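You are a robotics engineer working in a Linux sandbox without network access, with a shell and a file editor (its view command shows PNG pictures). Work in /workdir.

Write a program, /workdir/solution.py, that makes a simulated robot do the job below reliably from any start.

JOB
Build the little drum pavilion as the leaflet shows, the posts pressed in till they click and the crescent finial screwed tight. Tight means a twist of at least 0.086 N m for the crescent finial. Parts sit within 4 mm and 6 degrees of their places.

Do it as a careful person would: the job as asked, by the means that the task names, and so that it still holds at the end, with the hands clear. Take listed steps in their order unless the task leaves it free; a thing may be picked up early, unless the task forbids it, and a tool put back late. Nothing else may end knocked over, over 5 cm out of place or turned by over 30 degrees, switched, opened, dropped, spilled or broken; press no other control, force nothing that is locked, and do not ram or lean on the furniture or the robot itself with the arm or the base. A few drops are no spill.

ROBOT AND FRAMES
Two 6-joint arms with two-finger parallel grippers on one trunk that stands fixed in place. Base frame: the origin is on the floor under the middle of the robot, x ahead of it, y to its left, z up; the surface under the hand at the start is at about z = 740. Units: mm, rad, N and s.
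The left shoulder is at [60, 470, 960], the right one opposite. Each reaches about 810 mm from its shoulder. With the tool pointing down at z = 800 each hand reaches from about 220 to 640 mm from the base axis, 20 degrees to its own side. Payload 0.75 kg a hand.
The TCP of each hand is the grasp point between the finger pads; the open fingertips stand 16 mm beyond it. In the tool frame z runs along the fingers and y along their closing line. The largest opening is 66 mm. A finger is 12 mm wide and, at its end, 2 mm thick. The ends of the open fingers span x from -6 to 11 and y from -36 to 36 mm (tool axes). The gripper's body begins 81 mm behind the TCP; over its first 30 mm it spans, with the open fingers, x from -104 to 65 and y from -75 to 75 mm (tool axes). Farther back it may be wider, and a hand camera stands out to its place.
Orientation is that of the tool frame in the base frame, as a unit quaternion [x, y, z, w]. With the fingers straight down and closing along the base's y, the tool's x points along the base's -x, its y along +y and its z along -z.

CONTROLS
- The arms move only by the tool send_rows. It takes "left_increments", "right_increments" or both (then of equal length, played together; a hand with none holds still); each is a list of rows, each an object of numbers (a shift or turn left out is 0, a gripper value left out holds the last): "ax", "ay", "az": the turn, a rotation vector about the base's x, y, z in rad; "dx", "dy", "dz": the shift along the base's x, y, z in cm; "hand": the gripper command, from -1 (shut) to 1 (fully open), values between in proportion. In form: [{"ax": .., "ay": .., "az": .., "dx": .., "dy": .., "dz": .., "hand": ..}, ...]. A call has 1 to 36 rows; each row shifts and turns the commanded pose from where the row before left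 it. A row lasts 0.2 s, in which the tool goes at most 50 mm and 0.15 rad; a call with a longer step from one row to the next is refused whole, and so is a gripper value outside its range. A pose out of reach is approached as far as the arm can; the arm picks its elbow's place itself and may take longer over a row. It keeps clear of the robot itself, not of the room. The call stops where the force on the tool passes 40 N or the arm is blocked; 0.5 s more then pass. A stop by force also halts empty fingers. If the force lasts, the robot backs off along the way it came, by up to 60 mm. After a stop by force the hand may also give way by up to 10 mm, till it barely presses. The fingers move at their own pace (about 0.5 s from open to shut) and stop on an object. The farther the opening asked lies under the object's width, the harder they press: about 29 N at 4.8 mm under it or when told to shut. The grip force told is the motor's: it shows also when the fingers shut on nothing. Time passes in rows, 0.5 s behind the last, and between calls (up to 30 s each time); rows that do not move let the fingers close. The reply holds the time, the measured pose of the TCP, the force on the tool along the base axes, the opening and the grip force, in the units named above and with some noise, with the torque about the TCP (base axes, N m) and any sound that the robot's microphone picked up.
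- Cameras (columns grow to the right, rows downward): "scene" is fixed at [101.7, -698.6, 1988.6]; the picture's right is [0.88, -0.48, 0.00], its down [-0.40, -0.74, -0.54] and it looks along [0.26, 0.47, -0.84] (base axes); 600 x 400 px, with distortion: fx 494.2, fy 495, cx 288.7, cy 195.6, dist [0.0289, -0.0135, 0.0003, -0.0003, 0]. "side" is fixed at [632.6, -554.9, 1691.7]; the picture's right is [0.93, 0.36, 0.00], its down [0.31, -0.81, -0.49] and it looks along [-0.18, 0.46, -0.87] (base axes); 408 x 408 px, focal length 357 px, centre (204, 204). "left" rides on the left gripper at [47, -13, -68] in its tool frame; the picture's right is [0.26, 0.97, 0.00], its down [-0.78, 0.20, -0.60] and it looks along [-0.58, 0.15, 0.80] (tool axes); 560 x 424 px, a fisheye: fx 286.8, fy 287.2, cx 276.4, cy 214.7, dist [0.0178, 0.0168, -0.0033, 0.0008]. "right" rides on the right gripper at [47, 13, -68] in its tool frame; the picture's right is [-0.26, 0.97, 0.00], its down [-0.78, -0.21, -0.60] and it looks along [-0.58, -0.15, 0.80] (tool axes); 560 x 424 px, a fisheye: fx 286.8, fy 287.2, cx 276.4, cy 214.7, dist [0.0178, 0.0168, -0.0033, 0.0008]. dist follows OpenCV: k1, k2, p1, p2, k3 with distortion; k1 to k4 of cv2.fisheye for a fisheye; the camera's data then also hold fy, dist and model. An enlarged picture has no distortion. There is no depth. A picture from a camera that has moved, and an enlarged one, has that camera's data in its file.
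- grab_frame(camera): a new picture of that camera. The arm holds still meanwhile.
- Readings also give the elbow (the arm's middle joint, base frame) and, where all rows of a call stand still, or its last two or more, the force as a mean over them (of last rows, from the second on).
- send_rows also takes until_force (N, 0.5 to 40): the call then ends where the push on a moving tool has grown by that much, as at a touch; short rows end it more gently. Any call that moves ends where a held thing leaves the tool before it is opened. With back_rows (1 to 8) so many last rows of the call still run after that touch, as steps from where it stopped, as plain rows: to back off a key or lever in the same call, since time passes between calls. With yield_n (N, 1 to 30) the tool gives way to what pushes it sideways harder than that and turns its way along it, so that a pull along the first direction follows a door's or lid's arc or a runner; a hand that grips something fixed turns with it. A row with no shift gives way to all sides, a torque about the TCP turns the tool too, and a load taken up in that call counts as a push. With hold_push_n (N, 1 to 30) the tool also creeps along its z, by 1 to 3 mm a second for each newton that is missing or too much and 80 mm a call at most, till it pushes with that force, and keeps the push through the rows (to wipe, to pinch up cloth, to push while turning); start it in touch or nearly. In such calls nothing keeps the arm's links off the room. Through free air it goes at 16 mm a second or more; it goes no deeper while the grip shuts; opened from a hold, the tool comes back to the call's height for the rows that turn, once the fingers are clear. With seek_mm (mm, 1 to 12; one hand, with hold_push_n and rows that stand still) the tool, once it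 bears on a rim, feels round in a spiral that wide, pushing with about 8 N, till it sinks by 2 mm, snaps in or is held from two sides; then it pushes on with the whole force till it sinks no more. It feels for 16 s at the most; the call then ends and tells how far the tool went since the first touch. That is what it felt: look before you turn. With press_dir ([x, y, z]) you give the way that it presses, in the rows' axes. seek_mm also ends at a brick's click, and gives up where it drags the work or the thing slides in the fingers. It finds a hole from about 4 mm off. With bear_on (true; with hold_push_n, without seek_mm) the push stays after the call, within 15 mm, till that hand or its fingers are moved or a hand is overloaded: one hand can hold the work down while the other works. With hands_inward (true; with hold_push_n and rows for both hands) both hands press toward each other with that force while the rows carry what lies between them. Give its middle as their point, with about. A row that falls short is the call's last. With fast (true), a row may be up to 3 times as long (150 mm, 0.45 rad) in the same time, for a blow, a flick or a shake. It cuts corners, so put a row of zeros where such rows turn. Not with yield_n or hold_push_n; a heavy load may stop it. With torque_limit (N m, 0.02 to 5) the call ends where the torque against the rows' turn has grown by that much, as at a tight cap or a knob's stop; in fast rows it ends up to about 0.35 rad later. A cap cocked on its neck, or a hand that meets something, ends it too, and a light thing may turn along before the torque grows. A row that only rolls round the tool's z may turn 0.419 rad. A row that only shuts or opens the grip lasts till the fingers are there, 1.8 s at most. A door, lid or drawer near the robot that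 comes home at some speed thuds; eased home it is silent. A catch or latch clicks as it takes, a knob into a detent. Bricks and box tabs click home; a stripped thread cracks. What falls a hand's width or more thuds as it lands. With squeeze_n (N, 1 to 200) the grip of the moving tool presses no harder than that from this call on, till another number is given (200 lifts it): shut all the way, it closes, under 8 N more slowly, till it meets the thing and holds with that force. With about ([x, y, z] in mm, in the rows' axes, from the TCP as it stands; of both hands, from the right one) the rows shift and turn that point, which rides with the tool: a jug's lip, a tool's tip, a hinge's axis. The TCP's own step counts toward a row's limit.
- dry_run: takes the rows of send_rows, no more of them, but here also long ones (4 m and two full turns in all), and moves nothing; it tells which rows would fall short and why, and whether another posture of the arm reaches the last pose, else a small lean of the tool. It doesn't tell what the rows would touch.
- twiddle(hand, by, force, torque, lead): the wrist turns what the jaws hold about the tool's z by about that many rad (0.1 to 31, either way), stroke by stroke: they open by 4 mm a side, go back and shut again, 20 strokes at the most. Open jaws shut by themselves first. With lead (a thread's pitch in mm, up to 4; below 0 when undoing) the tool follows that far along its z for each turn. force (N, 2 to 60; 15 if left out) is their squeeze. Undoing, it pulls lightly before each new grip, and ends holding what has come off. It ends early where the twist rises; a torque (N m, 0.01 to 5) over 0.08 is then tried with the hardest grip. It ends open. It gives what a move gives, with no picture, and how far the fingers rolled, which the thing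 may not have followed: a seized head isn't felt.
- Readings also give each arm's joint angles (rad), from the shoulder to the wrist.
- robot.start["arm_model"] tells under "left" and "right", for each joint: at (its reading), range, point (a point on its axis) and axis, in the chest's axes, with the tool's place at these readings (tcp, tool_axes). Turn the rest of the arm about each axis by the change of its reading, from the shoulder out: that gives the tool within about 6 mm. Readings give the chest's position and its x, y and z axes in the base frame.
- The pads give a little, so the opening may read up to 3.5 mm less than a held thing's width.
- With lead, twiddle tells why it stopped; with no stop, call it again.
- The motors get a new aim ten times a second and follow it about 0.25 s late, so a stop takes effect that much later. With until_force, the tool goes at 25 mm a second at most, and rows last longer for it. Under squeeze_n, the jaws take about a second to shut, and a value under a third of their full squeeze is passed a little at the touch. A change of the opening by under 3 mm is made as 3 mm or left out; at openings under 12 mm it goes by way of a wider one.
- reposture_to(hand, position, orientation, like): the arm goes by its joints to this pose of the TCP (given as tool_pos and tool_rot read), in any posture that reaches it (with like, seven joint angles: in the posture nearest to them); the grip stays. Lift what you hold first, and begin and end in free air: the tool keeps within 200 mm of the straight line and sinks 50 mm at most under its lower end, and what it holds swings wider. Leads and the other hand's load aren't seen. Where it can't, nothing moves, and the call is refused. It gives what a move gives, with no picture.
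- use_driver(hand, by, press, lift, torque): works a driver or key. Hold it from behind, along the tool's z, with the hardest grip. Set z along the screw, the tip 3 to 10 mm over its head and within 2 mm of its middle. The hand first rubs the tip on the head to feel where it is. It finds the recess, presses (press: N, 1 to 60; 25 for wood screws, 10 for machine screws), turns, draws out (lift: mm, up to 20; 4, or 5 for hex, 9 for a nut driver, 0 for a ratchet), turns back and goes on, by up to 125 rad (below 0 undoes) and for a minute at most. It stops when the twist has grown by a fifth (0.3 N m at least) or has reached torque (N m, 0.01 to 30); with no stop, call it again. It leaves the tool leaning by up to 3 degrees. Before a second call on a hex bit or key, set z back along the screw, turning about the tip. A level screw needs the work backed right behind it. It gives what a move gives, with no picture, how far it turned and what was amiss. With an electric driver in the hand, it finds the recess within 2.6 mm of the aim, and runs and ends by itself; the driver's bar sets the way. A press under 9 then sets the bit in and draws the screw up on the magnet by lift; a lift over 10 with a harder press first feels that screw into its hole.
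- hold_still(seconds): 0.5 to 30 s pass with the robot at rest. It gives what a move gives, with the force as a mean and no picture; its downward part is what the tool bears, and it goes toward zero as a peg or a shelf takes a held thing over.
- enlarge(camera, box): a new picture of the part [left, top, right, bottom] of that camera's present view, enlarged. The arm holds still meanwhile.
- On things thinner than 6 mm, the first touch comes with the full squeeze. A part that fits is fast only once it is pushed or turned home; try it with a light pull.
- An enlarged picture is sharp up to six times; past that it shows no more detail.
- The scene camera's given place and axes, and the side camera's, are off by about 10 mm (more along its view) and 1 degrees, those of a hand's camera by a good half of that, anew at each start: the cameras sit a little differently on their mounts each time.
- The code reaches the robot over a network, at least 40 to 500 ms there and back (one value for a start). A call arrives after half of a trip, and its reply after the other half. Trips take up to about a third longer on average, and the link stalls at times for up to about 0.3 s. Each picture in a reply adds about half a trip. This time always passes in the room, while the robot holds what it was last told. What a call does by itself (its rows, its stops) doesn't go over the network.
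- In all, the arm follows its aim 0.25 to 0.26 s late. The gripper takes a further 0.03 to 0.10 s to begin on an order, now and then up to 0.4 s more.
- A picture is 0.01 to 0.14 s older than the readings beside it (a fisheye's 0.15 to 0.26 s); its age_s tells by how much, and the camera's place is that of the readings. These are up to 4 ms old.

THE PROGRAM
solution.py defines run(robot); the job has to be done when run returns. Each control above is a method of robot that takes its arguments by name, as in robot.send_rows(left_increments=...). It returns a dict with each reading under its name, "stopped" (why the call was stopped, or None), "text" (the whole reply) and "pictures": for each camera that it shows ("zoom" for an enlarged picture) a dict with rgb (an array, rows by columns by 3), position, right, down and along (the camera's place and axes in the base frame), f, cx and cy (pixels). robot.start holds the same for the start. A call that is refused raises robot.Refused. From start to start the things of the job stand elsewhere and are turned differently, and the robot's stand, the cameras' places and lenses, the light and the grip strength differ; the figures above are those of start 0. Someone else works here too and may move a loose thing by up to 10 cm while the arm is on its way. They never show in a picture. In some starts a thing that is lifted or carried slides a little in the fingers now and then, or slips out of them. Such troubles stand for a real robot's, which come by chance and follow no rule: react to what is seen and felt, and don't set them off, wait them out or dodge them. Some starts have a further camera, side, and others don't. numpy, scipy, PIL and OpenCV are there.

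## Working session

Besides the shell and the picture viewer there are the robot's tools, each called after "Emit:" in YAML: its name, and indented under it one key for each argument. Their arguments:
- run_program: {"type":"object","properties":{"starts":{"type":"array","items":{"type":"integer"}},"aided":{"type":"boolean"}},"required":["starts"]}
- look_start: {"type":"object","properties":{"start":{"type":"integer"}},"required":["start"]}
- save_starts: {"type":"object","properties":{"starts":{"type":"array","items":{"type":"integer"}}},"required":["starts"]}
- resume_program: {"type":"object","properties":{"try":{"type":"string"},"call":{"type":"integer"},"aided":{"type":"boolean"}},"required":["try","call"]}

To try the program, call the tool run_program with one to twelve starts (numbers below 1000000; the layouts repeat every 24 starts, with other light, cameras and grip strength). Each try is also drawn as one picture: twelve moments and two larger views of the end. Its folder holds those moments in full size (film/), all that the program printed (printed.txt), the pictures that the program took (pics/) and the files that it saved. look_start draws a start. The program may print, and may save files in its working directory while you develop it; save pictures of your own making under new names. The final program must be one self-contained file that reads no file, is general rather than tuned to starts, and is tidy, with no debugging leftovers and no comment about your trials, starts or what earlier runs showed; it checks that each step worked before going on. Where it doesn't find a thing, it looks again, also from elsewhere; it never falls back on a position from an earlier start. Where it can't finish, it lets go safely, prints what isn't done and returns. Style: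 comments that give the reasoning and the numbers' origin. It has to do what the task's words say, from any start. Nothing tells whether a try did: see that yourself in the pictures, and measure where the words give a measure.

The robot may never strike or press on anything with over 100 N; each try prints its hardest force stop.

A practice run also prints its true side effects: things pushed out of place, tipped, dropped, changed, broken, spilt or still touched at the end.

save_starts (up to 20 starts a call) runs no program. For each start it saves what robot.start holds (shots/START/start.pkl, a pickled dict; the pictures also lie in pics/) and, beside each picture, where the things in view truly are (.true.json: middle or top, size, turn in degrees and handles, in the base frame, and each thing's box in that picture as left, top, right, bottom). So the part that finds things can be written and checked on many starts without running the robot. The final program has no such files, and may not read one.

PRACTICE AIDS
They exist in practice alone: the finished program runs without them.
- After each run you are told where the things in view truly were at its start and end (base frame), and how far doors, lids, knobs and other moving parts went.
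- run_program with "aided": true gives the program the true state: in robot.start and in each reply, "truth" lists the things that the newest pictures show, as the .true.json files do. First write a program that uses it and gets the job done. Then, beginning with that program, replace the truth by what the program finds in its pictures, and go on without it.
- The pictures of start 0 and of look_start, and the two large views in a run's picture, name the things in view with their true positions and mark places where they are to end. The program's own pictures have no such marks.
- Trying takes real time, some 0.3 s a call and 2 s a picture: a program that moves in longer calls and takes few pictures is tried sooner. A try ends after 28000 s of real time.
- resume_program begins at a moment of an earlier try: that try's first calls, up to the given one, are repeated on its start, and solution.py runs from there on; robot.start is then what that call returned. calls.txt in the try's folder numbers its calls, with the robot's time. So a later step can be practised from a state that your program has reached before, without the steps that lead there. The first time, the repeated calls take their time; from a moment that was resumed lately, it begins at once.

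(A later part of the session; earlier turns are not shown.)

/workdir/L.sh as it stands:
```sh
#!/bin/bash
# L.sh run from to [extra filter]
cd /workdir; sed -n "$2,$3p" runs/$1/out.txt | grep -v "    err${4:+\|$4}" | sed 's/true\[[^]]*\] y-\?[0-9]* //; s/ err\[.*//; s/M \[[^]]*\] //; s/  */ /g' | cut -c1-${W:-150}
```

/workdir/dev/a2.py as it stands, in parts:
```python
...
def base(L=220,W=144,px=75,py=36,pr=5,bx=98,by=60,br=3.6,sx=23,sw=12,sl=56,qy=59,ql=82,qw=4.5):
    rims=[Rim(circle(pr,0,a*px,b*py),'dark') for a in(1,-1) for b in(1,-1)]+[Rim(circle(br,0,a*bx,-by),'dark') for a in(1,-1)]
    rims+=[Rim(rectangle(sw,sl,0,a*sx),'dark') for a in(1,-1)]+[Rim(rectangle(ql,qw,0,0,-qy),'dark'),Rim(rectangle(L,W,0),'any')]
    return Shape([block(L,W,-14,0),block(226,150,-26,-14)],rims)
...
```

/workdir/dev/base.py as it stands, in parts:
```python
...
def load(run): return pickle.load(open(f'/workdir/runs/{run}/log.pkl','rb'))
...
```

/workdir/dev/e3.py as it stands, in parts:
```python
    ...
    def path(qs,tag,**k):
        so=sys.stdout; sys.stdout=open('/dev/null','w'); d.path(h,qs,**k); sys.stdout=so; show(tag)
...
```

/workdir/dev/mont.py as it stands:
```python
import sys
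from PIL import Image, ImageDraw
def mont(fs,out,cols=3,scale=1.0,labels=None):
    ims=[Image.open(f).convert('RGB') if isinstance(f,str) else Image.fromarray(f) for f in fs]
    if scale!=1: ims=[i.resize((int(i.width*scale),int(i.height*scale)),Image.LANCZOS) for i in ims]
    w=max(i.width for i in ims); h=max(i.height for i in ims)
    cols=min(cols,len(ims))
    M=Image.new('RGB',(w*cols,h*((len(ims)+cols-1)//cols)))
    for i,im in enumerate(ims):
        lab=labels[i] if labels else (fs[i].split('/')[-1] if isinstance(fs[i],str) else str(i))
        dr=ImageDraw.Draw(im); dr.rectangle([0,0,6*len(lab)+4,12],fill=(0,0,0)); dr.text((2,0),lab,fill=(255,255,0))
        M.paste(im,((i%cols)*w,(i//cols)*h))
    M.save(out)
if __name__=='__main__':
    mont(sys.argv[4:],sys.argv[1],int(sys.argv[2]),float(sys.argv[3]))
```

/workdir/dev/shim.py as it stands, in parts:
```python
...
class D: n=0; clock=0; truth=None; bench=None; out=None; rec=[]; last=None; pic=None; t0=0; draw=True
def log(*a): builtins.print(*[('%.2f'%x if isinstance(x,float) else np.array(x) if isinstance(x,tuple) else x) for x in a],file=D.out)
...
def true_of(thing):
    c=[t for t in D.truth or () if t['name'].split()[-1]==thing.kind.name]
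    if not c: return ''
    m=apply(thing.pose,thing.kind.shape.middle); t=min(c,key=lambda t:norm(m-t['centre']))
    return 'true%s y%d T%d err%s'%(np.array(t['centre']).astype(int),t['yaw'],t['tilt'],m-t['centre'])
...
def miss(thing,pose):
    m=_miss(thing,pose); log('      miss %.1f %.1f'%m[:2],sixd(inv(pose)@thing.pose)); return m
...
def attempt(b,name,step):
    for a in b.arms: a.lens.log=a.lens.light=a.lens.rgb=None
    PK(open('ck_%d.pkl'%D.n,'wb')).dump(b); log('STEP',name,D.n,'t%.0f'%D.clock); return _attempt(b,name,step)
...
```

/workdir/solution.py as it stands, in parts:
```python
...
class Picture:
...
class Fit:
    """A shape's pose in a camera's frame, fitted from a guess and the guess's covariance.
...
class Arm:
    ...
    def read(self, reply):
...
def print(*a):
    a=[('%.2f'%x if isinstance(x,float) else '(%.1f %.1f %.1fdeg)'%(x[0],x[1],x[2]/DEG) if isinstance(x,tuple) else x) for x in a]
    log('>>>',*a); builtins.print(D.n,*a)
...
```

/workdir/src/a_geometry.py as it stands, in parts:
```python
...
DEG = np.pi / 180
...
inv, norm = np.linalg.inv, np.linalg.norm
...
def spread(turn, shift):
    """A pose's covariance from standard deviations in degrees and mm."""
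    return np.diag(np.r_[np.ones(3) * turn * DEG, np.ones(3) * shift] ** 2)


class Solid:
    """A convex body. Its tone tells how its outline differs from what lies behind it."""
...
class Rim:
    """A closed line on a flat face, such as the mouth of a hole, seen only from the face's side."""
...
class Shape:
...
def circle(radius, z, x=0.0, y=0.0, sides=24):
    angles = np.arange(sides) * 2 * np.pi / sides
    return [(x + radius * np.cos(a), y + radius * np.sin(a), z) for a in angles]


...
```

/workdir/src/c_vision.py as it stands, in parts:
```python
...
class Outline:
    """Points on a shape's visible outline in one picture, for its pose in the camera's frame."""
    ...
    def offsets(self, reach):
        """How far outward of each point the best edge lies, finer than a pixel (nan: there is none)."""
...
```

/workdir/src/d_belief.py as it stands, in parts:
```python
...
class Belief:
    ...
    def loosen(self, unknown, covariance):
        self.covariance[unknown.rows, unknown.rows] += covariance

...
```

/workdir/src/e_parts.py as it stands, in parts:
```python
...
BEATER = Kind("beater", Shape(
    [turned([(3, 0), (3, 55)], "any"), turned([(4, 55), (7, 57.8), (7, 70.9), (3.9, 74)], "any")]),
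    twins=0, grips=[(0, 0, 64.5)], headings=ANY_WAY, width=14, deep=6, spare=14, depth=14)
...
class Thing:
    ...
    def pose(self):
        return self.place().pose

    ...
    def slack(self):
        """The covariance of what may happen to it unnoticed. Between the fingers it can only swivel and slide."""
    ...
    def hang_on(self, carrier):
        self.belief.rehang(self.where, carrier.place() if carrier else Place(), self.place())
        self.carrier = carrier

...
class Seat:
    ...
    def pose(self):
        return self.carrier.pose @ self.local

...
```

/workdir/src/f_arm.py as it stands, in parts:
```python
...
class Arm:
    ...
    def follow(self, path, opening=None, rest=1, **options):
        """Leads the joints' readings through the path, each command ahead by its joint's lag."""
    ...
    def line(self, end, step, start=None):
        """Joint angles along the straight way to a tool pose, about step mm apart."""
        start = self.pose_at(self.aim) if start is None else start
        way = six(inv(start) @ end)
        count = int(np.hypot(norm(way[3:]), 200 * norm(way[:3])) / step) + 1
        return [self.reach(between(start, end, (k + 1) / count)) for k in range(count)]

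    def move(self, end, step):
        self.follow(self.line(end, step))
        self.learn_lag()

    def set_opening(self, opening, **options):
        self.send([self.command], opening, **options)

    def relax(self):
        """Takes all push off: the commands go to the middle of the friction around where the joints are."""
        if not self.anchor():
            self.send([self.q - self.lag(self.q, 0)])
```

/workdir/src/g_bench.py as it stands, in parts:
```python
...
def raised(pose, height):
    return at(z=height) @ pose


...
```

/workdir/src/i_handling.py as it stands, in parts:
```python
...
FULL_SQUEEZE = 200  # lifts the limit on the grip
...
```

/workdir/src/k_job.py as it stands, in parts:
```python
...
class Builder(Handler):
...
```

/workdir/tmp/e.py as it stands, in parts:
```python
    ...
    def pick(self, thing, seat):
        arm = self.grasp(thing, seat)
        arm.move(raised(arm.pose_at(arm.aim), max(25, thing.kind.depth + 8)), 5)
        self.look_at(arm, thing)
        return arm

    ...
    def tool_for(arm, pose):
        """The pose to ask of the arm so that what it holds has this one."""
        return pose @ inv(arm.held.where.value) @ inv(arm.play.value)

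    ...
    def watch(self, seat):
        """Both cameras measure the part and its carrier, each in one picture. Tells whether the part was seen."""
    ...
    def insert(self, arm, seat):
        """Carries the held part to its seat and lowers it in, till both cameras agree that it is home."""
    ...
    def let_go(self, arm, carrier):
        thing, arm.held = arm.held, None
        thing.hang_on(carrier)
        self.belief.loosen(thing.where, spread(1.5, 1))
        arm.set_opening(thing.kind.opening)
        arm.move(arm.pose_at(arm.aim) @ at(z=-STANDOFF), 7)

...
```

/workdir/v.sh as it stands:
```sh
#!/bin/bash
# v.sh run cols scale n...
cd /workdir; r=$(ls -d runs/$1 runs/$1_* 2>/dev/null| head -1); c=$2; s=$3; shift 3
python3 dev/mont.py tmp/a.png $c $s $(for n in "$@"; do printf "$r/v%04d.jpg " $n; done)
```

View /workdir/tmp/a.png

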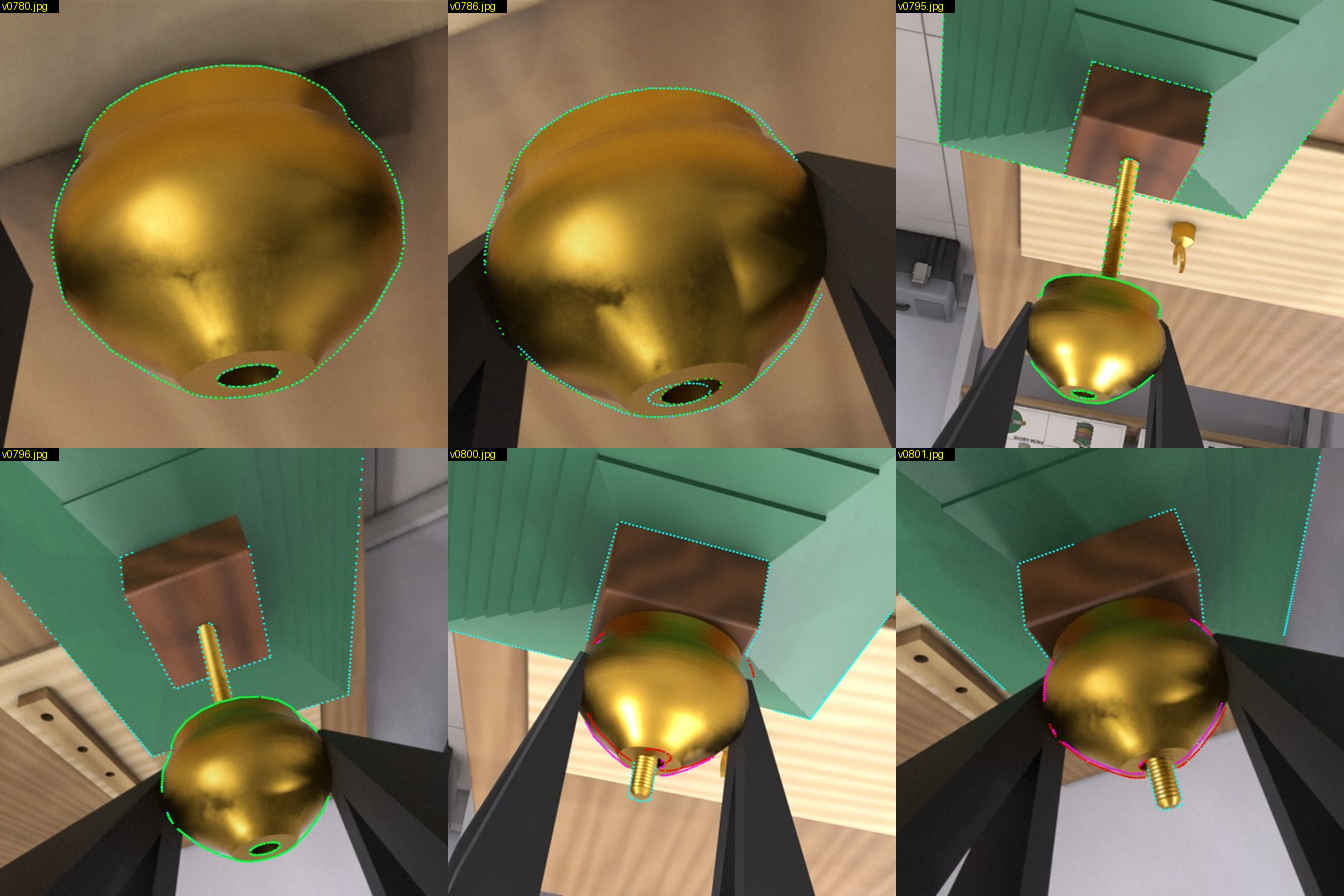

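```bash
cd /workdir && for s in 7 15 18; do echo == $s; grep -n '>>>' runs/028_start$s/out.txt | grep -v askew | cut -c1-120; done; for s in 15 18; do n=$(grep -n 'slipped' runs/028_start$s/out.txt | head -1 | cut -d: -f1); ./L.sh 028_start$s $((n-8)) $((n+30)) 'grasp [3-9]\|roof ok'; done; grep -n 'seek' runs/028_start{7,15,18}/out.txt | sed 's/runs.028_start//; s/\/out.txt//; s/  */ /g; s/s [0-9. /]* \([0-9./]*\*\)/ \1/' | cut -c1-170
```

```text
== 7
103:>>> set the base in reach: the left arm doesn't reach
1124:>>> put in a dome: the dome needs another grip
1617:>>> the finial is tight: 0.21 N m
1629:>>> plaque True True [0.0 0.0 0.0 0.7 0.0 0.1]
1634:>>> beater True False [-9.7 -2.3  0.4  0.2 -1.5  0.5]
1639:>>> beater True False [-9.2  2.2 -2.4 -0.3 -1.2  0.4]
1648:>>> roof True True [-0.0 -0.2 -1.6 -1.4 -0.0 -0.1]
== 15
877:>>> put in a roof: the right arm was stopped: stopped in row 8 (right hand): the held thing left the tool; the comma
1338:>>> the finial is tight: 0.18 N m
1350:>>> plaque True True [ 0.2  0.0  0.1 -0.9 -0.1 -0.1]
1355:>>> beater True True [ 0.1 -0.1 -0.9 -0.3  0.6  0.2]
1360:>>> beater True False [-8.8  4.4  0.8 -0.5 -0.9  0.4]
1367:>>> roof True True [-0.0  0.1 -1.7  0.6 -0.1 -0.1]
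== 18
1123:>>> put in a roof: the right arm was stopped: stopped in row 7 (right hand): the held thing left the tool; the comm
1689:>>> the finial is tight: 0.26 N m
1701:>>> plaque True True [ 3.0  0.1 -0.0  0.4  0.3  0.0]
1708:>>> beater True True [-0.2 -0.0  0.4  0.4  1.1 -0.1]
1715:>>> beater True False [-9.4  5.6  1.6 -0.9 -1.3  0.4]
1724:>>> roof True True [ 0.1  0.1 -1.5  1.6 -0.3 -0.0]
7:12: seek v13 l base found 2 0.98/0.96/3.7* [ -0.0 0.0 20.0 538.3 -22.7 766.0] true[539 -31 753] y19 T0 err[-0.7 8.3 0.0]
7:18: seek v18 l tray with the racks found 9 0.91/0.73/2.2* [ -0.0 -0.0 -89.9 529.5 253.1 748.0] 
7:19: seek v21 l drum found 3 0.50/0.41/3.3* 0.23/0.16/1.3* 0.74/0.72/1.2* [ -1.6 0.8 25.0 448.7 368.7 775.2] true[453 368 775] y-155 T1 err[-4.3 0.7 0.2]
7:25: seek v26 r roof found 2 0.92/0.64/1.0* [ -0.1 -0.1 90.7 612.2 -323.4 746.9] true[ 617 -330 794] y-90 T0 err[-5.0 6.6 -1.1]
7:26: seek v28 r beam found 2 0.00/0.00/0.0* 0.88/0.86/1.0* [ 0.9 0.8 90.7 449.5 -325.1 745.5] true[ 454 -330 754] y-90 T0 err[-4.4 4.9 -1.9]
7:27: seek v31 r beam found 1 0.00/0.00/0.0* 0.00/0.00/0.0* 0.83/0.81/0.7* [ -0.5 0.1 90.5 398.0 -325.2 744.6] true[ 402 -330 754] y-90 T0 err[-4.0 4.9 -2.7]
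7:28: seek v32 r dome LOST 0 0.75/0.16/2.1* 
7:29: seek v33 r finial found 2 0.92/0.92/1.6* [ 0.3 1.1 6.9 501.9 -309.9 747.2] true[ 508 -316 765] y-173 T0 err[-5.8 6.0 -0.7]
7:30: seek v34 r tray found 2 0.97/0.97/2.2* [ -0.0 -0.0 90.8 530.0 -322.6 748.0] 
7:38: seek v39 r dome LOST 0 0.46/0.00/0.6* 
7:41: seek v41 l dome LOST 0s 0.00/0.00 0.00/0.00 
7:44: seek v45 l dome LOST 1 0.84/0.06/3.2* 0.63/0.00/1.1* 
7:47: seek v48 r dome LOST 1 0.66/0.26/1.4* 
7:50: seek v51 r dome LOST 0 0.72/0.26/1.2* 
7:53: seek v53 l dome LOST 0s 0.00/0.00 
7:56: seek v56 l dome found 0 0.76/0.76/2.1* [ 2.2 1.4 4.9 418.3 -187.7 750.6] true[ 430 -196 759] y110 T26 err[-11.4 7.8 5.1]
15:12: seek v13 l base found 2 0.89/0.84/2.6* [ -0.0 -0.0 -93.1 431.5 3.3 766.0] true[447 15 753] y-90 T0 err[-15.5 -11.7 -0.0]
15:18: seek v18 l tray with the racks found 9 0.92/0.90/3.2* [ -0.0 -0.0 -87.9 484.4 292.6 748.0] 
15:19: seek v19 l drum found 3 0.89/0.87/1.8* [ -3.6 -4.8 109.7 328.4 367.6 776.1] true[329 368 774] y111 T0 err[-0.6 -0.4 2.1]
15:25: seek v24 r roof found 2 0.88/0.57/1.2* [ 0.8 0.6 91.3 552.4 -282.7 746.1] true[ 558 -282 794] y-89 T0 err[-5.0 -0.8 -1.9]
15:26: seek v25 r beam found 1 0.75/0.71/0.9* [ -0.8 -2.1 91.3 336.5 -287.3 745.1] true[ 343 -287 754] y-89 T0 err[-6.7 -0.4 -2.2]
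15:27: seek v26 r beam found 1 0.76/0.73/0.9* [ -1.2 -2.0 91.3 387.7 -286.5 744.8] true[ 395 -286 754] y-89 T0 err[-7.5 -0.6 -2.5]
15:28: seek v27 r dome found 0 1.00/1.00/0.7* [ -0.1 0.4 0.5 441.0 -234.5 742.1] true[ 447 -235 761] y-89 T0 err[-5.9 0.5 -5.4]
15:29: seek v28 r finial found 1 0.96/0.96/0.9* [ 0.2 0.4 115.7 446.6 -290.0 746.7] true[ 455 -290 765] y-65 T0 err[-8.3 0.0 -1.1]
15:30: seek v29 r tray found 2 1.00/1.00/2.2* [ -0.0 -0.0 91.3 471.6 -282.0 748.0] 
15:885: seek v505 r roof found 1 0.87/0.55/1.0* [ 0.3 0.6 91.5 551.6 -282.0 748.1] true[ 557 -283 794] y-89 T0 err[-4.9 1.2 0.1]
18:12: seek v13 l base found 2 0.90/0.87/1.5* [ -0.0 -0.0 -102.3 488.4 4.3 766.0] true[491 0 753] y-103 T0 err[-2.6 4.3 -0.0]
18:18: seek v18 l tray with the racks found 9 0.95/0.91/1.0* [ 0.0 0.0 -87.9 553.2 292.0 748.0] 
18:19: seek v19 l drum found 3 0.88/0.73/1.2* [ 1.1 0.9 92.1 455.0 348.5 776.1] true[456 346 774] y-88 T0 err[-1.0 2.5 2.1]
18:25: seek v24 r roof found 2 0.77/0.53/2.7* [ 0.6 -0.9 79.1 638.7 -282.0 742.3] true[ 632 -292 794] y78 T0 err[ 6.5 9.3 -5.7]
18:26: seek v25 r beam found 1 0.78/0.75/1.0* [ -0.6 -0.2 88.4 390.2 -282.3 747.3] true[ 390 -287 754] y-92 T0 err[ 0.1 4.7 -0.1]
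18:27: seek v27 r beam found 2 0.00/0.00/0.0* 0.82/0.80/1.3* [ 1.6 0.9 88.6 441.1 -284.1 747.0] true[ 442 -289 754] y-92 T0 err[-0.7 4.9 -0.3]
18:28: seek v28 r dome found 0 1.00/1.00/0.7* [ 0.3 0.1 -2.9 496.8 -194.3 743.8] true[ 497 -201 761] y-22 T0 err[-0.2 6.6 -3.7]
18:29: seek v29 r finial found 1 0.93/0.93/1.0* [ 0.5 -0.1 91.0 498.7 -285.7 747.9] true[ 501 -292 765] y-90 T0 err[-2.2 6.2 0.0]
18:30: seek v30 r tray found 2 1.00/1.00/1.6* [ -0.0 -0.0 88.6 521.7 -285.8 748.0] 
18:1131: seek v630 r roof LOST 2 0.88/0.44/0.9* 0.80/0.44/3.5* 0.48/0.06/1.8* 
18:1134: seek v632 l roof LOST 1s 
18:1137: seek v634 l roof LOST 1s 0.00/0.00 0.14/0.14 0.00/0.00 0.00/0.00 0.00/0.00 0.17/0.11 0.00/0.00 0.00/0.00 
18:1140: seek v639 r roof LOST 2 0.84/0.44/0.8* 0.68/0.26/3.2* 0.84/0.44/2.7* 
18:1143: seek v642 r roof found 2 0.99/0.94/0.7* [ 0.1 -0.4 74.5 623.8 -295.4 746.0] true[ 623 -298 794] y74 T0 err[ 0.7 2.3 -2.0]sed: invalid option -- '8'
Usage: sed [OPTION]... {script-only-if-no-other-script} [input-file]...

  -n, --quiet, --silent
                 suppress automatic printing of pattern space
      --debug
                 annotate program execution
  -e script, --expression=script
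                 add the script to the commands to be executed
  -f script-file, --file=script-file
                 add the contents of script-file to the commands to be executed
  --follow-symlinks
                 follow symlinks when processing in place
  -i[SUFFIX], --in-place[=SUFFIX]
                 edit files in place (makes backup if SUFFIX supplied)
  -l N, --line-length=N
                 specify the desired line-wrap length for the 'l' command
  --posix
                 disable all GNU extensions.
  -E, -r, --regexp-extended
                 use extended regular expressions in the script
                 (for portability use POSIX -E).
  -s, --separate
                 consider files as separate rather than as a single,
                 continuous long stream.
      --sandbox
                 operate in sandbox mode (disable e/r/w commands).
  -u, --unbuffered
                 load minimal amounts of data from the input files and flush
                 the output buffers more often
  -z, --null-data
                 separate lines by NUL characters
      --help     display this help and exit
      --version  output version information and exit

If no -e, --expression, -f, or --file option is given, then the first
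non-option argument is taken as the sed script to interpret.  All
remaining arguments are names of input files; if no input files are
specified, then the standard input is read.

GNU sed home page: <https://www.gnu.org/software/sed/>.
General help using GNU software: <https://www.gnu.org/gethelp/>.
sed: invalid option -- '8'
Usage: sed [OPTION]... {script-only-if-no-other-script} [input-file]...

  -n, --quiet, --silent
                 suppress automatic printing of pattern space
      --debug
                 annotate program execution
  -e script, --expression=script
                 add the script to the commands to be executed
  -f script-file, --file=script-file
                 add the contents of script-file to the commands to be executed
  --follow-symlinks
                 follow symlinks when processing in place
  -i[SUFFIX], --in-place[=SUFFIX]
                 edit files in place (makes backup if SUFFIX supplied)
  -l N, --line-length=N
                 specify the desired line-wrap length for the 'l' command
  --posix
                 disable all GNU extensions.
  -E, -r, --regexp-extended
                 use extended regular expressions in the script
                 (for portability use POSIX -E).
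  -s, --separate
                 consider files as separate rather than as a single,
                 continuous long stream.
      --sandbox
                 operate in sandbox mode (disable e/r/w commands).
  -u, --unbuffered
                 load minimal amounts of data from the input files and flush
                 the output buffers more often
  -z, --null-data
                 separate lines by NUL characters
      --help     display this help and exit
      --version  output version information and exit

If no -e, --expression, -f, or --file option is given, then the first
non-option argument is taken as the sed script to interpret.  All
remaining arguments are names of input files; if no input files are
specified, then the standard input is read.

GNU sed home page: <https://www.gnu.org/software/sed/>.
General help using GNU software: <https://www.gnu.org/gethelp/>.
```

```bash
cd /workdir && W=330 ./L.sh 028_start15 868 879;  W=330 ./L.sh 028_start18 1114 1125; W=200 ./L.sh 028_start7 76 106; cat runs/028_start15/printed.txt | tail -12 | cut -c1-300; ./v.sh 028_start18 3 0.6 620 622 630 639 24 642
```

```text
#493 t775 r move/grasp 4 p [ 558.6 -294.9 829.9] F [ 1.2 -0.7 2.4] o 53.8 0.1 
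 v494 r roof ok 0.97/150/0.7 d [-0.2 0.1 0.0 0.0 -0.2 -0.1] T0
#495 t777 r move/grasp 4 p [ 557.7 -284.7 808.9] F [1.8 0.0 2.1] o 53.8 0.1 
 v496 r roof ok 0.95/166/0.5 d [-0.1 0.1 0.0 -0.1 0.2 -0.3] T0
#497 t779 r set_opening/grasp 1 p [ 557.7 -284.7 808.4] F [-3.2 -1.5 5.8] o 33.1 33.0 
#498 t781 r move/pick 8 p [ 557.9 -284.6 831.1] F [ 3.2 0.1 -0.8] o 3.5 33.0 stopped in row 8 (right hand): the held thing left the tool; the commanded pose is now the measured one ['stopped in row 8 (right hand): the held thing left the tool; the commanded pose is now the measured one']
#499 t782 r anchor/move 0 p [ 557.6 -284.6 831.1] F [-1.4 0.4 -1.5] o 3.5 33.4 
>>> put in a roof: the right arm was stopped: stopped in row 8 (right hand): the held thing left the tool; the commanded pose is now the measured one
#500 t783 r set_opening/back_off 1 p [ 558.2 -284.6 831.1] F [ 3.8 0.0 -1.3] o 11.4 0.0 
#501 t786 l go/park 13 p [ 350.7 292.0 1066.1] F [-1.0 -1.0 -2.9] o 66.0 0.1 
 v616 r roof ok 0.95/169/0.6 d [-0.1 0.0 -0.0 -0.1 0.3 -0.2] T0
#617 t905 r set_opening/grasp 1 p [ 632.2 -295.3 810.5] F [7.1 0.3 0.0] o 33.3 33.1 
#618 t907 r move/pick 7 p [ 631.5 -296.1 832.5] F [ 4.8 0.3 -4.5] o 33.3 32.4 
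 v619 r roof ok 0.90/145/0.3 d [-0.1 0.2 -0.0 0.1 0.2 -0.0] T0
#620 t914 l go/face 22 p [494.2 184.5 910.6] F [-4.4 1.5 1.1] o 65.9 0.1 
#621 t920 r go/insert 21 p [ 608.8 -292.8 1013.0] F [-3.6 -0.9 -1.0] o 0.0 24.0 stopped in row 7 (right hand): the held thing left the tool; the commanded pose is now the measured one ['stopped in row 7 (right hand): the held thing left the tool; the commanded pose is now the measured one']
#622 t920 r anchor/go 0 p [ 608.7 -292.8 1013.0] F [8.3 0.9 1.8] o 0.0 23.6 
>>> put in a roof: the right arm was stopped: stopped in row 7 (right hand): the held thing left the tool; the commanded pose is now the measured one
#623 t922 r set_opening/back_off 1 p [ 608.8 -292.8 1013.1] F [-3.9 0.3 -1.0] o 8.0 0.0 
#624 t927 l go/park 20 p [ 351.8 294.6 1074.1] F [ 5.8 -2.0 2.5] o 65.9 0.0 
#70 t118 l move/pick 8 p [454.2 370.4 806.0] F [ 0.6 -0.3 -4.8] o 52.1 32.9 
 v71 l drum ok 0.73/112/0.3 0.68/104/0.2 d [ 0.0 0.1 0.0 -0.2 -0.3 0.0] T1
#72 t126 l go/chock_drum 23 p [437.3 303.8 855.8] F [0.2 0.8 1.8] o 52.1 32.7 
 v73 l tray with the racks ok 0.68/115/0.8 0.66/112/0.7 d [-0.1 -0.3 0.1 -0.1 -0.9 -0.2] 
#74 t128 l go/set_down 6 p [439.3 307.0 811.3] F [ 0.4 -0.4 2.0] o 52.1 33.4 
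#75 t131 l set_down/chock_drum 10 p [438.8 307.9 785.3] F [-1.6 1.5 9.5] o 52.1 32.6 
#76 t132 l set_opening/let_go 1 p [438.6 307.4 783.4] F [0.2 0.1 2.6] o 66.1 0.1 
#77 t135 l move/let_go 9 p [438.5 310.4 828.6] F [ 3.5 -1.2 -3.0] o 66.1 0.1 
STEP set the base in reach 77 t135
#78 t140 r go/park 13 p [ 357.0 -304.9 1068.9] F [3.6 2.2 1.6] o 66.1 0.1 
#79 t144 l go/drag_base 16 p [532.8 8.2 817.5] F [ 0.9 -0.3 2.4] o 41.0 0.0 
 v80 l base ok 0.96/137/0.5 d [-0.1 0.2 -0.1 -0.8 -0.6 -0.4] T0
#81 t147 l move/drag_base 7 p [541.5 -7.7 794.5] F [-7.2 6.3 2.7] o 41.0 0.0 
 v82 l base ok 0.95/232/0.4 d [-0.0 0.1 -0.1 -0.1 0.1 -0.3] T0
#83 t149 l move/drag_base 2 p [541.2 -9.0 793.0] F [-7.5 5.6 1.4] o 41.0 0.0 
 v84 l base ok 0.92/225/0.4 d [-0.1 0.0 -0.0 0.1 -0.2 -0.2] T0
#85 t151 l move/drag_base 4 p [544.5 -19.9 782.0] F [-8.0 7.0 3.9] o 41.0 0.0 
#86 t152 l set_opening/drag_base 1 p [544.4 -20.1 781.8] F [-10.1 9.6 4.8] o 34.6 33.2 
>>> set the base in reach: the left arm doesn't reach
#87 t153 l set_opening/back_off 1 p [544.6 -20.1 781.8] F [-9.7 8.6 4.0] o 40.7 0.0 
#88 t156 l move/back_off 12 p [534.5 5.7 814.5] F [ 9.4 -8.7 -3.6] o 42.6 0.1 
231 put in a beater: the beater sits askew
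499 put in a roof: the right arm was stopped: stopped in row 8 (right hand): the held thing left the tool; the commanded pose is now the measured one
821 the finial is tight: 0.18 N m
826 plaque True True [ 0.2  0.0  0.1 -0.9 -0.1 -0.1]
828 beater True True [ 0.1 -0.1 -0.9 -0.3  0.6  0.2]
830 beater True False [-8.8  4.4  0.8 -0.5 -0.9  0.4]
833 roof True True [-0.0  0.1 -1.7  0.6 -0.1 -0.1]Traceback (most recent call last):
  File "/workdir/dev/mont.py", line 15, in <module>
    mont(sys.argv[4:],sys.argv[1],int(sys.argv[2]),float(sys.argv[3]))
    ~~~~^^^^^^^^^^^^^^^^^^^^^^^^^^^^^^^^^^^^^^^^^^^^^^^^^^^^^^^^^^^^^^
  File "/workdir/dev/mont.py", line 4, in mont
    ims=[Image.open(f).convert('RGB') if isinstance(f,str) else Image.fromarray(f) for f in fs]
         ~~~~~~~~~~^^^
    fp = builtins.open(filename, "rb")
FileNotFoundError: [Errno 2] No such file or directory: 'runs/028_start18/v0620.jpg'
```

View /workdir/tmp/a.png

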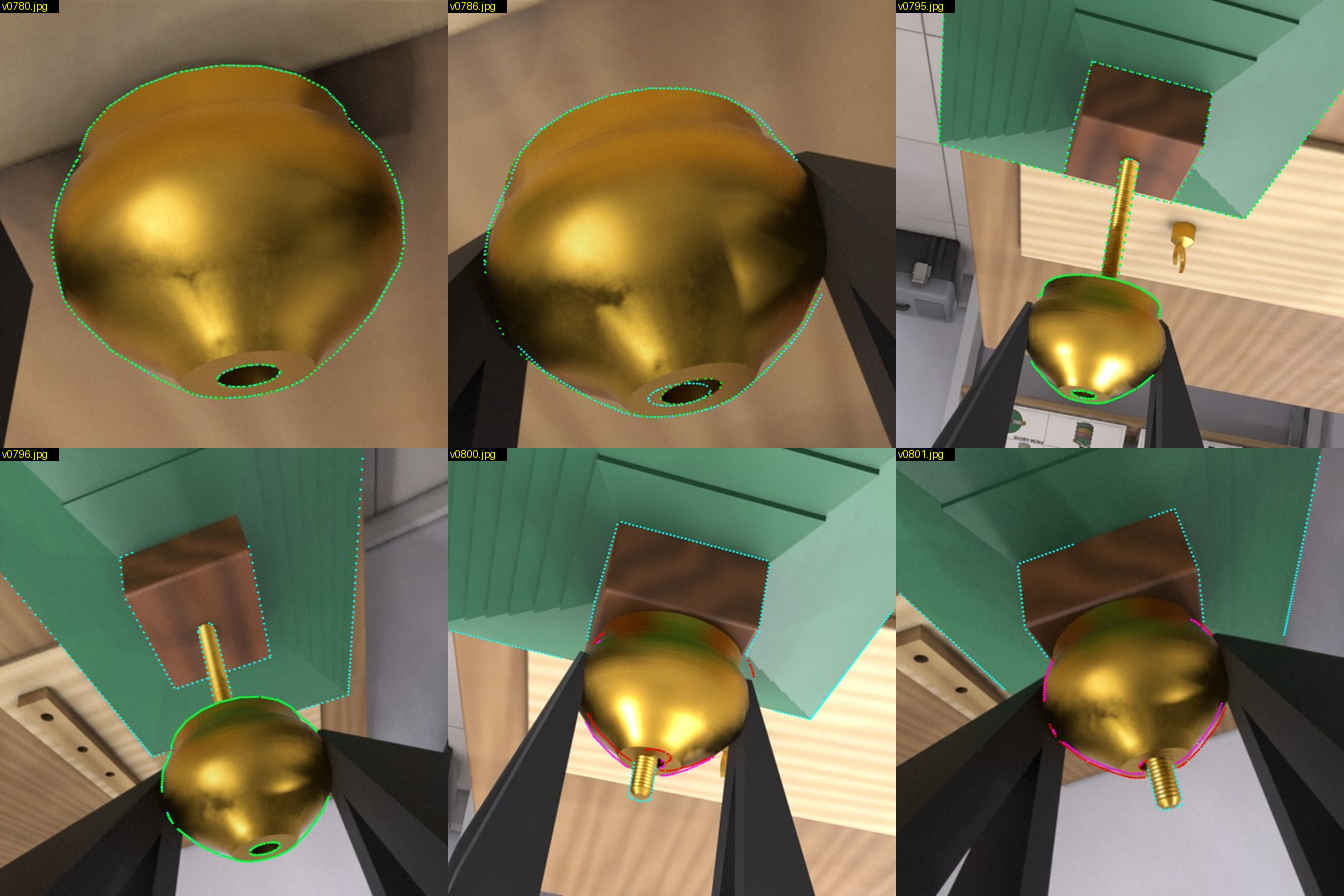

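```bash
cd /workdir && ./v.sh 028_start18 3 0.6 619 627 628 637 24 642
```

```text
(no output)
```

View /workdir/tmp/a.png

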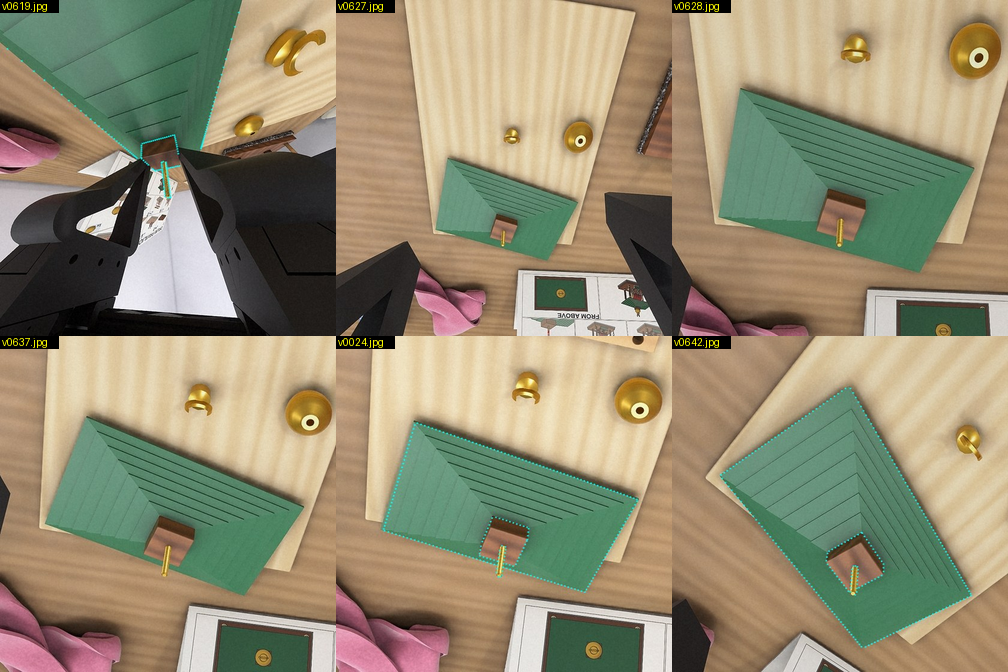

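```bash
cd /workdir && ls runs/028_start18/pics | head -8; ls runs/028_start18/pics | wc -l; ls runs/028_start18/v*.jpg | wc -l; cat dev/base.py | head -30; du -sh runs; df -h /workdir | tail -1; free -g | head -2; cmp solution.py runs/028_start18/solution.py
```

```text
000_left.json
000_left.png
000_right.json
000_right.png
000_scene.json
000_scene.png
000_side.json
000_side.png
944
468
import sys,glob,pickle,json,time
sys.path.insert(0,'/workdir/dev')
from mont import mont
for _f in sorted(glob.glob('/workdir/src/[a-y]_*.py')): exec(compile(open(_f).read(),_f,'exec'))
np.set_printoptions(suppress=True,linewidth=220,precision=2)
cv2.setNumThreads(1)
import geo
def sixd(T): x=six(T); x[:3]/=DEG; return x
def load(run): return pickle.load(open(f'/workdir/runs/{run}/log.pkl','rb'))
def draw(pic,outs,im=None,k=1):
    im=(pic.rgb if im is None else im).copy()
    if k!=1: im=cv2.resize(im,None,fx=k,fy=k,interpolation=cv2.INTER_CUBIC)
    for o,c in outs:
        for u in o.pixels: cv2.circle(im,tuple(int(v) for v in np.rint(((u+.5)*k-.5)*16)),12,c,-1,cv2.LINE_AA,4)
    return im
def truths(L):
    out={}
    for t in L[0][2]['truth']: out.setdefault(t['name'].split()[-1],[]).append(t)
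    return out
def tpose(t,z=None): return at(t['centre'][0],t['centre'][1],t['foot_top_z'][0] if z is None else z,t['yaw']*DEG)
def adj(T):
    R,p=T[:3,:3],T[:3,3]; A=np.zeros((6,6)); A[:3,:3]=A[3:,3:]=R; A[3:,:3]=np.cross(np.eye(3),p)@R; return A
def refine(shape_fn,p0,views,fixed=(),rounds=3,sig=3.,verbose=True):
    """views: [picture,guess,cov,screens,pose]; joint fit of the shape's numbers"""
    p=dict(p0); names=[k for k in p if k not in fixed]
    from scipy.spatial import cKDTree
    for it in range(rounds):
        sh=shape_fn(**p); alt=[shape_fn(**dict(p,**{k:p[k]+.15})) for k in names]
        A=np.eye(len(names))/sig**2; b=np.array([p0[k]-p[k] for k in names])/sig**2; sup=[]
        for v in views:
2.1G	runs
/dev/vda        252G  4.1G   78G   5% /
               total        used        free      shared  buff/cache   available
Mem:               3           0           3           0           0           3
```

```bash
cd /workdir && ls runs/028_start18/pics | sed -n '9,20p'; cat > dev/replay.py <<'E'
# replay.py RUN : replays the run with its own solution.py and dumps the inputs of all Fits to RUN/fits.pkl
import sys,os,glob,pickle
run=os.path.abspath('/workdir/runs/'+sys.argv[1]); RUN=run
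src=open(run+'/solution.py').read().split('# ======================= development shim')[0]
exec(compile(src,'sol','exec')); cv2.setNumThreads(1)
rec=pickle.load(open(RUN+'/rec.pkl','rb'))
files=sorted((f for f in glob.glob(RUN+'/pics/*.png') if not os.path.basename(f).startswith('000_')),key=lambda f:int(os.path.basename(f).split('_')[0]))
class R:
    class Refused(Exception): pass
    start=rec[0][2]; i=0; n=0; p=0
    def __getattr__(s,name):
        def call(**k):
            R.i+=1; nm,kk,r=rec[R.i]
            assert nm==name and kk.get('box')==k.get('box'),(R.i,nm,name)
            if isinstance(r,str): raise R.Refused(r)
            R.n+=1
            for c,p in (r.get('pictures') or {}).items():
                r=dict(r,pictures={c:dict(p,rgb=cv2.imread(files[R.p])[...,::-1],file=files[R.p],n=R.n)}); R.p+=1
            return r
        return call
out=[]; _pi=Picture.__init__; _fi=Fit.__init__; shapes={}
def pi(s,data,camera): _pi(s,data,camera); s.meta={k:v for k,v in data.items() if k!='rgb'}
def ser(shape):
    if id(shape) not in shapes: shapes[id(shape)]=(shape,([(s.points,s.tone) for s in shape.solids],[(r.edges[:,0],r.tone,r.normal) for r in shape.rims]))
    return shapes[id(shape)][1]
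def fi(s,picture,shape,guess,cov,screens=()):
    _fi(s,picture,shape,guess,cov,screens); f=sys._getframe(1); t=f.f_locals.get('thing')
    out.append(dict(meta=picture.meta,shape=ser(shape),guess=guess,cov=cov,screens=[(ser(a),b,c) for a,b,c in screens],by=f.f_code.co_name,name=t.kind.name if t else 'fingers',pose=s.pose,support=s.support,weakest=s.weakest,count=s.count,loose='fit' in f.f_locals,rough=f.f_locals.get('view') is f.f_locals.get('picture')))
Picture.__init__=pi; Fit.__init__=fi
def sixd(T): return ''
try: run(R())
except (AssertionError,IndexError) as e: print('diverged',e)
pickle.dump(out,open(RUN+'/fits.pkl','wb')); print(len(out))
E
export OMP_NUM_THREADS=1 OPENBLAS_NUM_THREADS=1; time (for s in 0 7 15 18; do echo 028_start$s; done | xargs -P2 -n1 sh -c 'python3 dev/replay.py $0 | tail -2 | cut -c1-100')
```

```text
004_left.json
004_left.png
005_zoom.json
005_zoom.png
010_right.json
010_right.png
011_zoom.json
011_zoom.png
014_zoom.json
014_zoom.png
015_zoom.json
015_zoom.png
roof True True 
827
roof True True 
1323
Still running in the background as job /tmp/bash_jobs.1000/51ebb6170863 (pid 5090).
```

```bash
cd /workdir && cat > dev/t6.py <<'E'
def tilt_of(t): return true_of(t).split('T')[1][:2].strip()
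def trial(robot):
    b=Builder(robot); D.draw=False
    for k in (0,2): b.attempt(*b.steps[k])
    for seat in b.seats[4:6]:
        t=seat.thing=next(t for t in b.things if t.kind is BEATER and t.carrier is b.racks)
        seat.aside=(0,0,0)
        arm=b.pick(t,seat.pose); b.insert(arm,seat); out=[]
        for mode in 'ABCDEABCDE':
            z={'A':1.5,'B':1.5,'C':-.7,'D':-.7,'E':1.5}[mode]
            for k in range(4):
                arm.move(b.tool_for(arm,raised(seat.pose,z+4)),3)
                arm.follow(arm.line(b.tool_for(arm,raised(seat.pose,z)),2))
                b.belief.loosen(t.where,t.slack()/8); b.watch(seat)
                m=b.miss(t,seat.pose)
                if m[2]<1.2*DEG: break
            before=tilt_of(t); grip=inv(t.where.value)
            if mode in 'CD': arm.relax()
            if mode in 'BC': arm.set_opening(15.6)
            if mode in 'DE':
                for o in (10.8,14,17.2): arm.set_opening(o)
            arm.held=None; t.hang_on(b.base); arm.set_opening(34)
            b.belief.loosen(t.where,spread((4,4,0),(.7,.7,1.5))); b.watch(seat)
            out.append('%s%d:%.1f/%.1f/%s>%.1f/%s'%(mode,k,m[1],m[2]/DEG,before,b.miss(t,seat.pose)[2]/DEG,tilt_of(t)))
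            log('RESULT',out[-1],(inv(arm.pose)@t.pose)[:2,2]/DEG-(inv(arm.pose)@seat.pose)[:2,2]/DEG)
            arm.move(t.pose@grip,3); arm.set_opening(0,squeeze_n=FULL_SQUEEZE)
            arm.held=t; t.hang_on(arm); b.belief.loosen(t.where,spread(.5,.6)+t.slack()/8); b.watch(seat)
        print(' '.join(out)); b.let_go(arm,b.base)
E
sleep 240; cat /tmp/bash_jobs.1000/51ebb6170863/stdout
```

```text
004_left.json
004_left.png
005_zoom.json
005_zoom.png
010_right.json
010_right.png
011_zoom.json
011_zoom.png
014_zoom.json
014_zoom.png
015_zoom.json
015_zoom.png
roof True True 
827
roof True True 
1323
roof True True 
684
```

```bash
cd /workdir && cat > dev/refit.py <<'E'
# offline: reruns dumped fits with the present sources
exec(open('/workdir/dev/base.py').read())
_sh={}
def shape_of(s):
    if id(s) not in _sh: _sh[id(s)]=(s,Shape([Solid(*a) for a in s[0]],[Rim(*a) for a in s[1]]))
    return _sh[id(s)][1]
@lru_cache(3)
def _pic(f,meta): return Picture(dict(pickle.loads(meta),rgb=cv2.imread(f)[...,::-1]),'x')
def pic_of(d): return _pic(d['meta']['file'],pickle.dumps(d['meta']))
def refit(d): return Fit(pic_of(d),shape_of(d['shape']),d['guess'],d['cov'],[(shape_of(a),b,c) for a,b,c in d['screens']])
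def fits(pattern):
    return [dict(d,run=f.split('/')[-2]) for f in sorted(glob.glob('/workdir/runs/%s/fits.pkl'%pattern)) for d in pickle.load(open(f,'rb'))]
E
cat > tmp/r1.py <<'E'
exec(open('/workdir/dev/refit.py').read())
F=fits('028*')
import collections
g=collections.defaultdict(list)
for d in F:
    if d['by']=='match' and not d['loose']: g[d['name']].append(d['support'])
for k,v in g.items(): print(k,len(v),np.percentile(v,[0,5,10,25,50,75]))
E
python3 tmp/r1.py; for s in 0 7 15 18; do grep ' NO ' runs/028_start$s/out.txt | awk '{printf "%s %s %s %s; ",$1,$3,$5,$6}'; echo; done
```

```text
base 511 [0.   0.75 0.85 0.91 0.96 0.99]
drum 74 [0.07 0.48 0.51 0.68 0.75 0.79]
tray with the racks 3 [0.68 0.68 0.68 0.69 0.7  0.74]
cradle 99 [0.   0.62 0.69 0.75 0.82 0.92]
plaque 56 [0.59 0.7  0.79 0.9  0.96 0.99]
beater 210 [0.   0.71 0.86 0.91 0.97 0.99]
post 181 [0.52 0.67 0.84 0.93 0.96 0.99]
beam 91 [0.   0.84 0.87 0.92 0.97 0.99]
roof 361 [0.8  0.85 0.86 0.92 0.95 0.98]
dome 126 [0.32 0.36 0.41 0.66 0.74 0.77]
finial 133 [0.49 0.75 0.78 0.84 0.88 0.93]
v98 cradle 0.15/17/3.4 0.13/20/3.0; v99 cradle 0.12/14/3.0 0.00/0/0.0; v182 cradle 0.24/31/2.0 0.40/53/2.6; v183 cradle 0.00/0/0.0 0.33/35/2.2; v270 drum 0.08/13/0.9 0.07/11/1.9; v271 drum 0.07/12/1.1 0.13/20/2.9; v302 drum 0.55/75/0.9 0.64/85/1.3; v652 beam 0.00/0/0.0 0.00/0/0.0; v653 beam 0.00/0/0.0 0.00/0/0.0; v701 base 0.00/0/0.0 0.00/0/0.0; v705 base 0.95/21/1.8 d; v757 base 0.00/0/0.0 0.00/0/0.0; v760 base 0.00/0/0.0 0.00/0/0.0; v763 base 0.00/0/0.0 0.00/0/0.0; v767 base 0.00/0/0.0 0.00/0/0.0; v771 base 0.00/0/0.0 0.00/0/0.0; v800 dome 0.33/26/2.1 0.53/31/1.5; v801 dome 0.38/43/1.2 0.55/54/1.2; v819 dome 0.35/28/1.9 0.50/30/0.6; v820 dome 0.36/39/1.2 0.58/56/1.0; v829 dome 0.50/33/0.8 0.53/32/1.4; v830 dome 0.39/43/1.2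 0.56/57/1.3; v847 dome 0.34/27/1.7 0.53/31/0.7; v848 dome 0.38/39/3.1 0.58/55/1.1; v857 dome 0.37/30/1.9 0.49/30/0.6; v858 dome 0.43/49/1.2 0.58/57/1.3; v867 dome 0.47/38/0.4 0.52/39/0.7; v868 dome 0.35/39/1.2 0.54/52/1.2; v883 dome 0.35/28/1.8 0.39/41/1.2; v884 dome 0.39/44/0.9 0.54/52/1.1; v897 dome 0.32/30/1.5 0.52/32/0.6; v898 dome 0.38/43/1.3 0.56/54/1.1; v1220 beater 0.00/0/0.0 0.00/0/0.0; 
v191 base 0.00/0/0.0 0.00/0/0.0; v625 base 0.00/0/0.0 0.00/0/0.0; v628 base 0.00/0/0.0 0.00/0/0.0; v631 base 0.00/0/0.0 0.00/0/0.0; v634 base 0.00/0/0.0 0.00/0/0.0; v637 base 0.00/0/0.0 0.00/0/0.0; v641 base 0.00/0/0.0 0.00/0/0.0; v645 base 0.00/0/0.0 0.00/0/0.0; v648 dome 0.54/109/3.5 0.60/130/3.1; v685 dome 0.46/66/1.6 0.55/76/0.6; 
v124 base 1.00/19/0.4 d; v449 base 0.00/0/0.0 0.00/0/0.0; v453 base 0.00/0/0.0 0.00/0/0.0; v524 base 0.00/0/0.0 0.00/0/0.0; v527 base 0.00/0/0.0 0.00/0/0.0; v530 base 0.00/0/0.0 0.00/0/0.0; v534 base 0.00/0/0.0 0.00/0/0.0; v538 base 0.00/0/0.0 0.00/0/0.0; v567 dome 0.46/61/0.9 0.50/63/0.5; 
v104 base 0.00/0/0.0 0.00/0/0.0; v658 base 0.00/0/0.0 0.00/0/0.0; v661 base 0.00/0/0.0 0.00/0/0.0; v664 base 0.00/0/0.0 0.00/0/0.0; v668 base 0.00/0/0.0 0.00/0/0.0; v672 base 0.00/0/0.0 0.00/0/0.0; v701 dome 0.45/49/0.7 0.59/62/0.8; 
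```

```bash
cd /workdir && cat >> dev/refit.py <<'E'
def show(d,f=None):
    f=f or refit(d); im=pic_of(d).rgb.copy(); o=Outline(pic_of(d),shape_of(d['shape']),f.pose,[(shape_of(a),b,c) for a,b,c in d['screens']])
    if len(o.points):
        off=o.offsets(2); ok=np.abs(off)<2.2*np.hypot(.5,.12*o.scale)
        for u,k in zip(o.pixels,ok): cv2.circle(im,tuple(int(v) for v in np.rint(u*16)),16,(0,255,255) if k else (255,0,255),-1,cv2.LINE_AA,4)
    cv2.putText(im,'%s %d %.2f/%.2f'%(d['run'][-2:],d['meta']['n'],f.support,f.weakest),(5,im.shape[0]-8),0,.7,(255,255,0),2)
    return im
E
cat > tmp/r2.py <<'E'
exec(open('/workdir/dev/refit.py').read())
F=fits('028*'); ims=[]
for name in ('drum','cradle','dome'):
    S=[d for d in F if d['name']==name and d['by']=='match' and d['loose'] and .45<d['support']<.72]
    ims+=[show(S[int(k)]) for k in np.linspace(0,len(S)-1,3)]
mont(ims,'tmp/a.png',3,.8)
E
python3 tmp/r2.py
```

```text
(no output)
```

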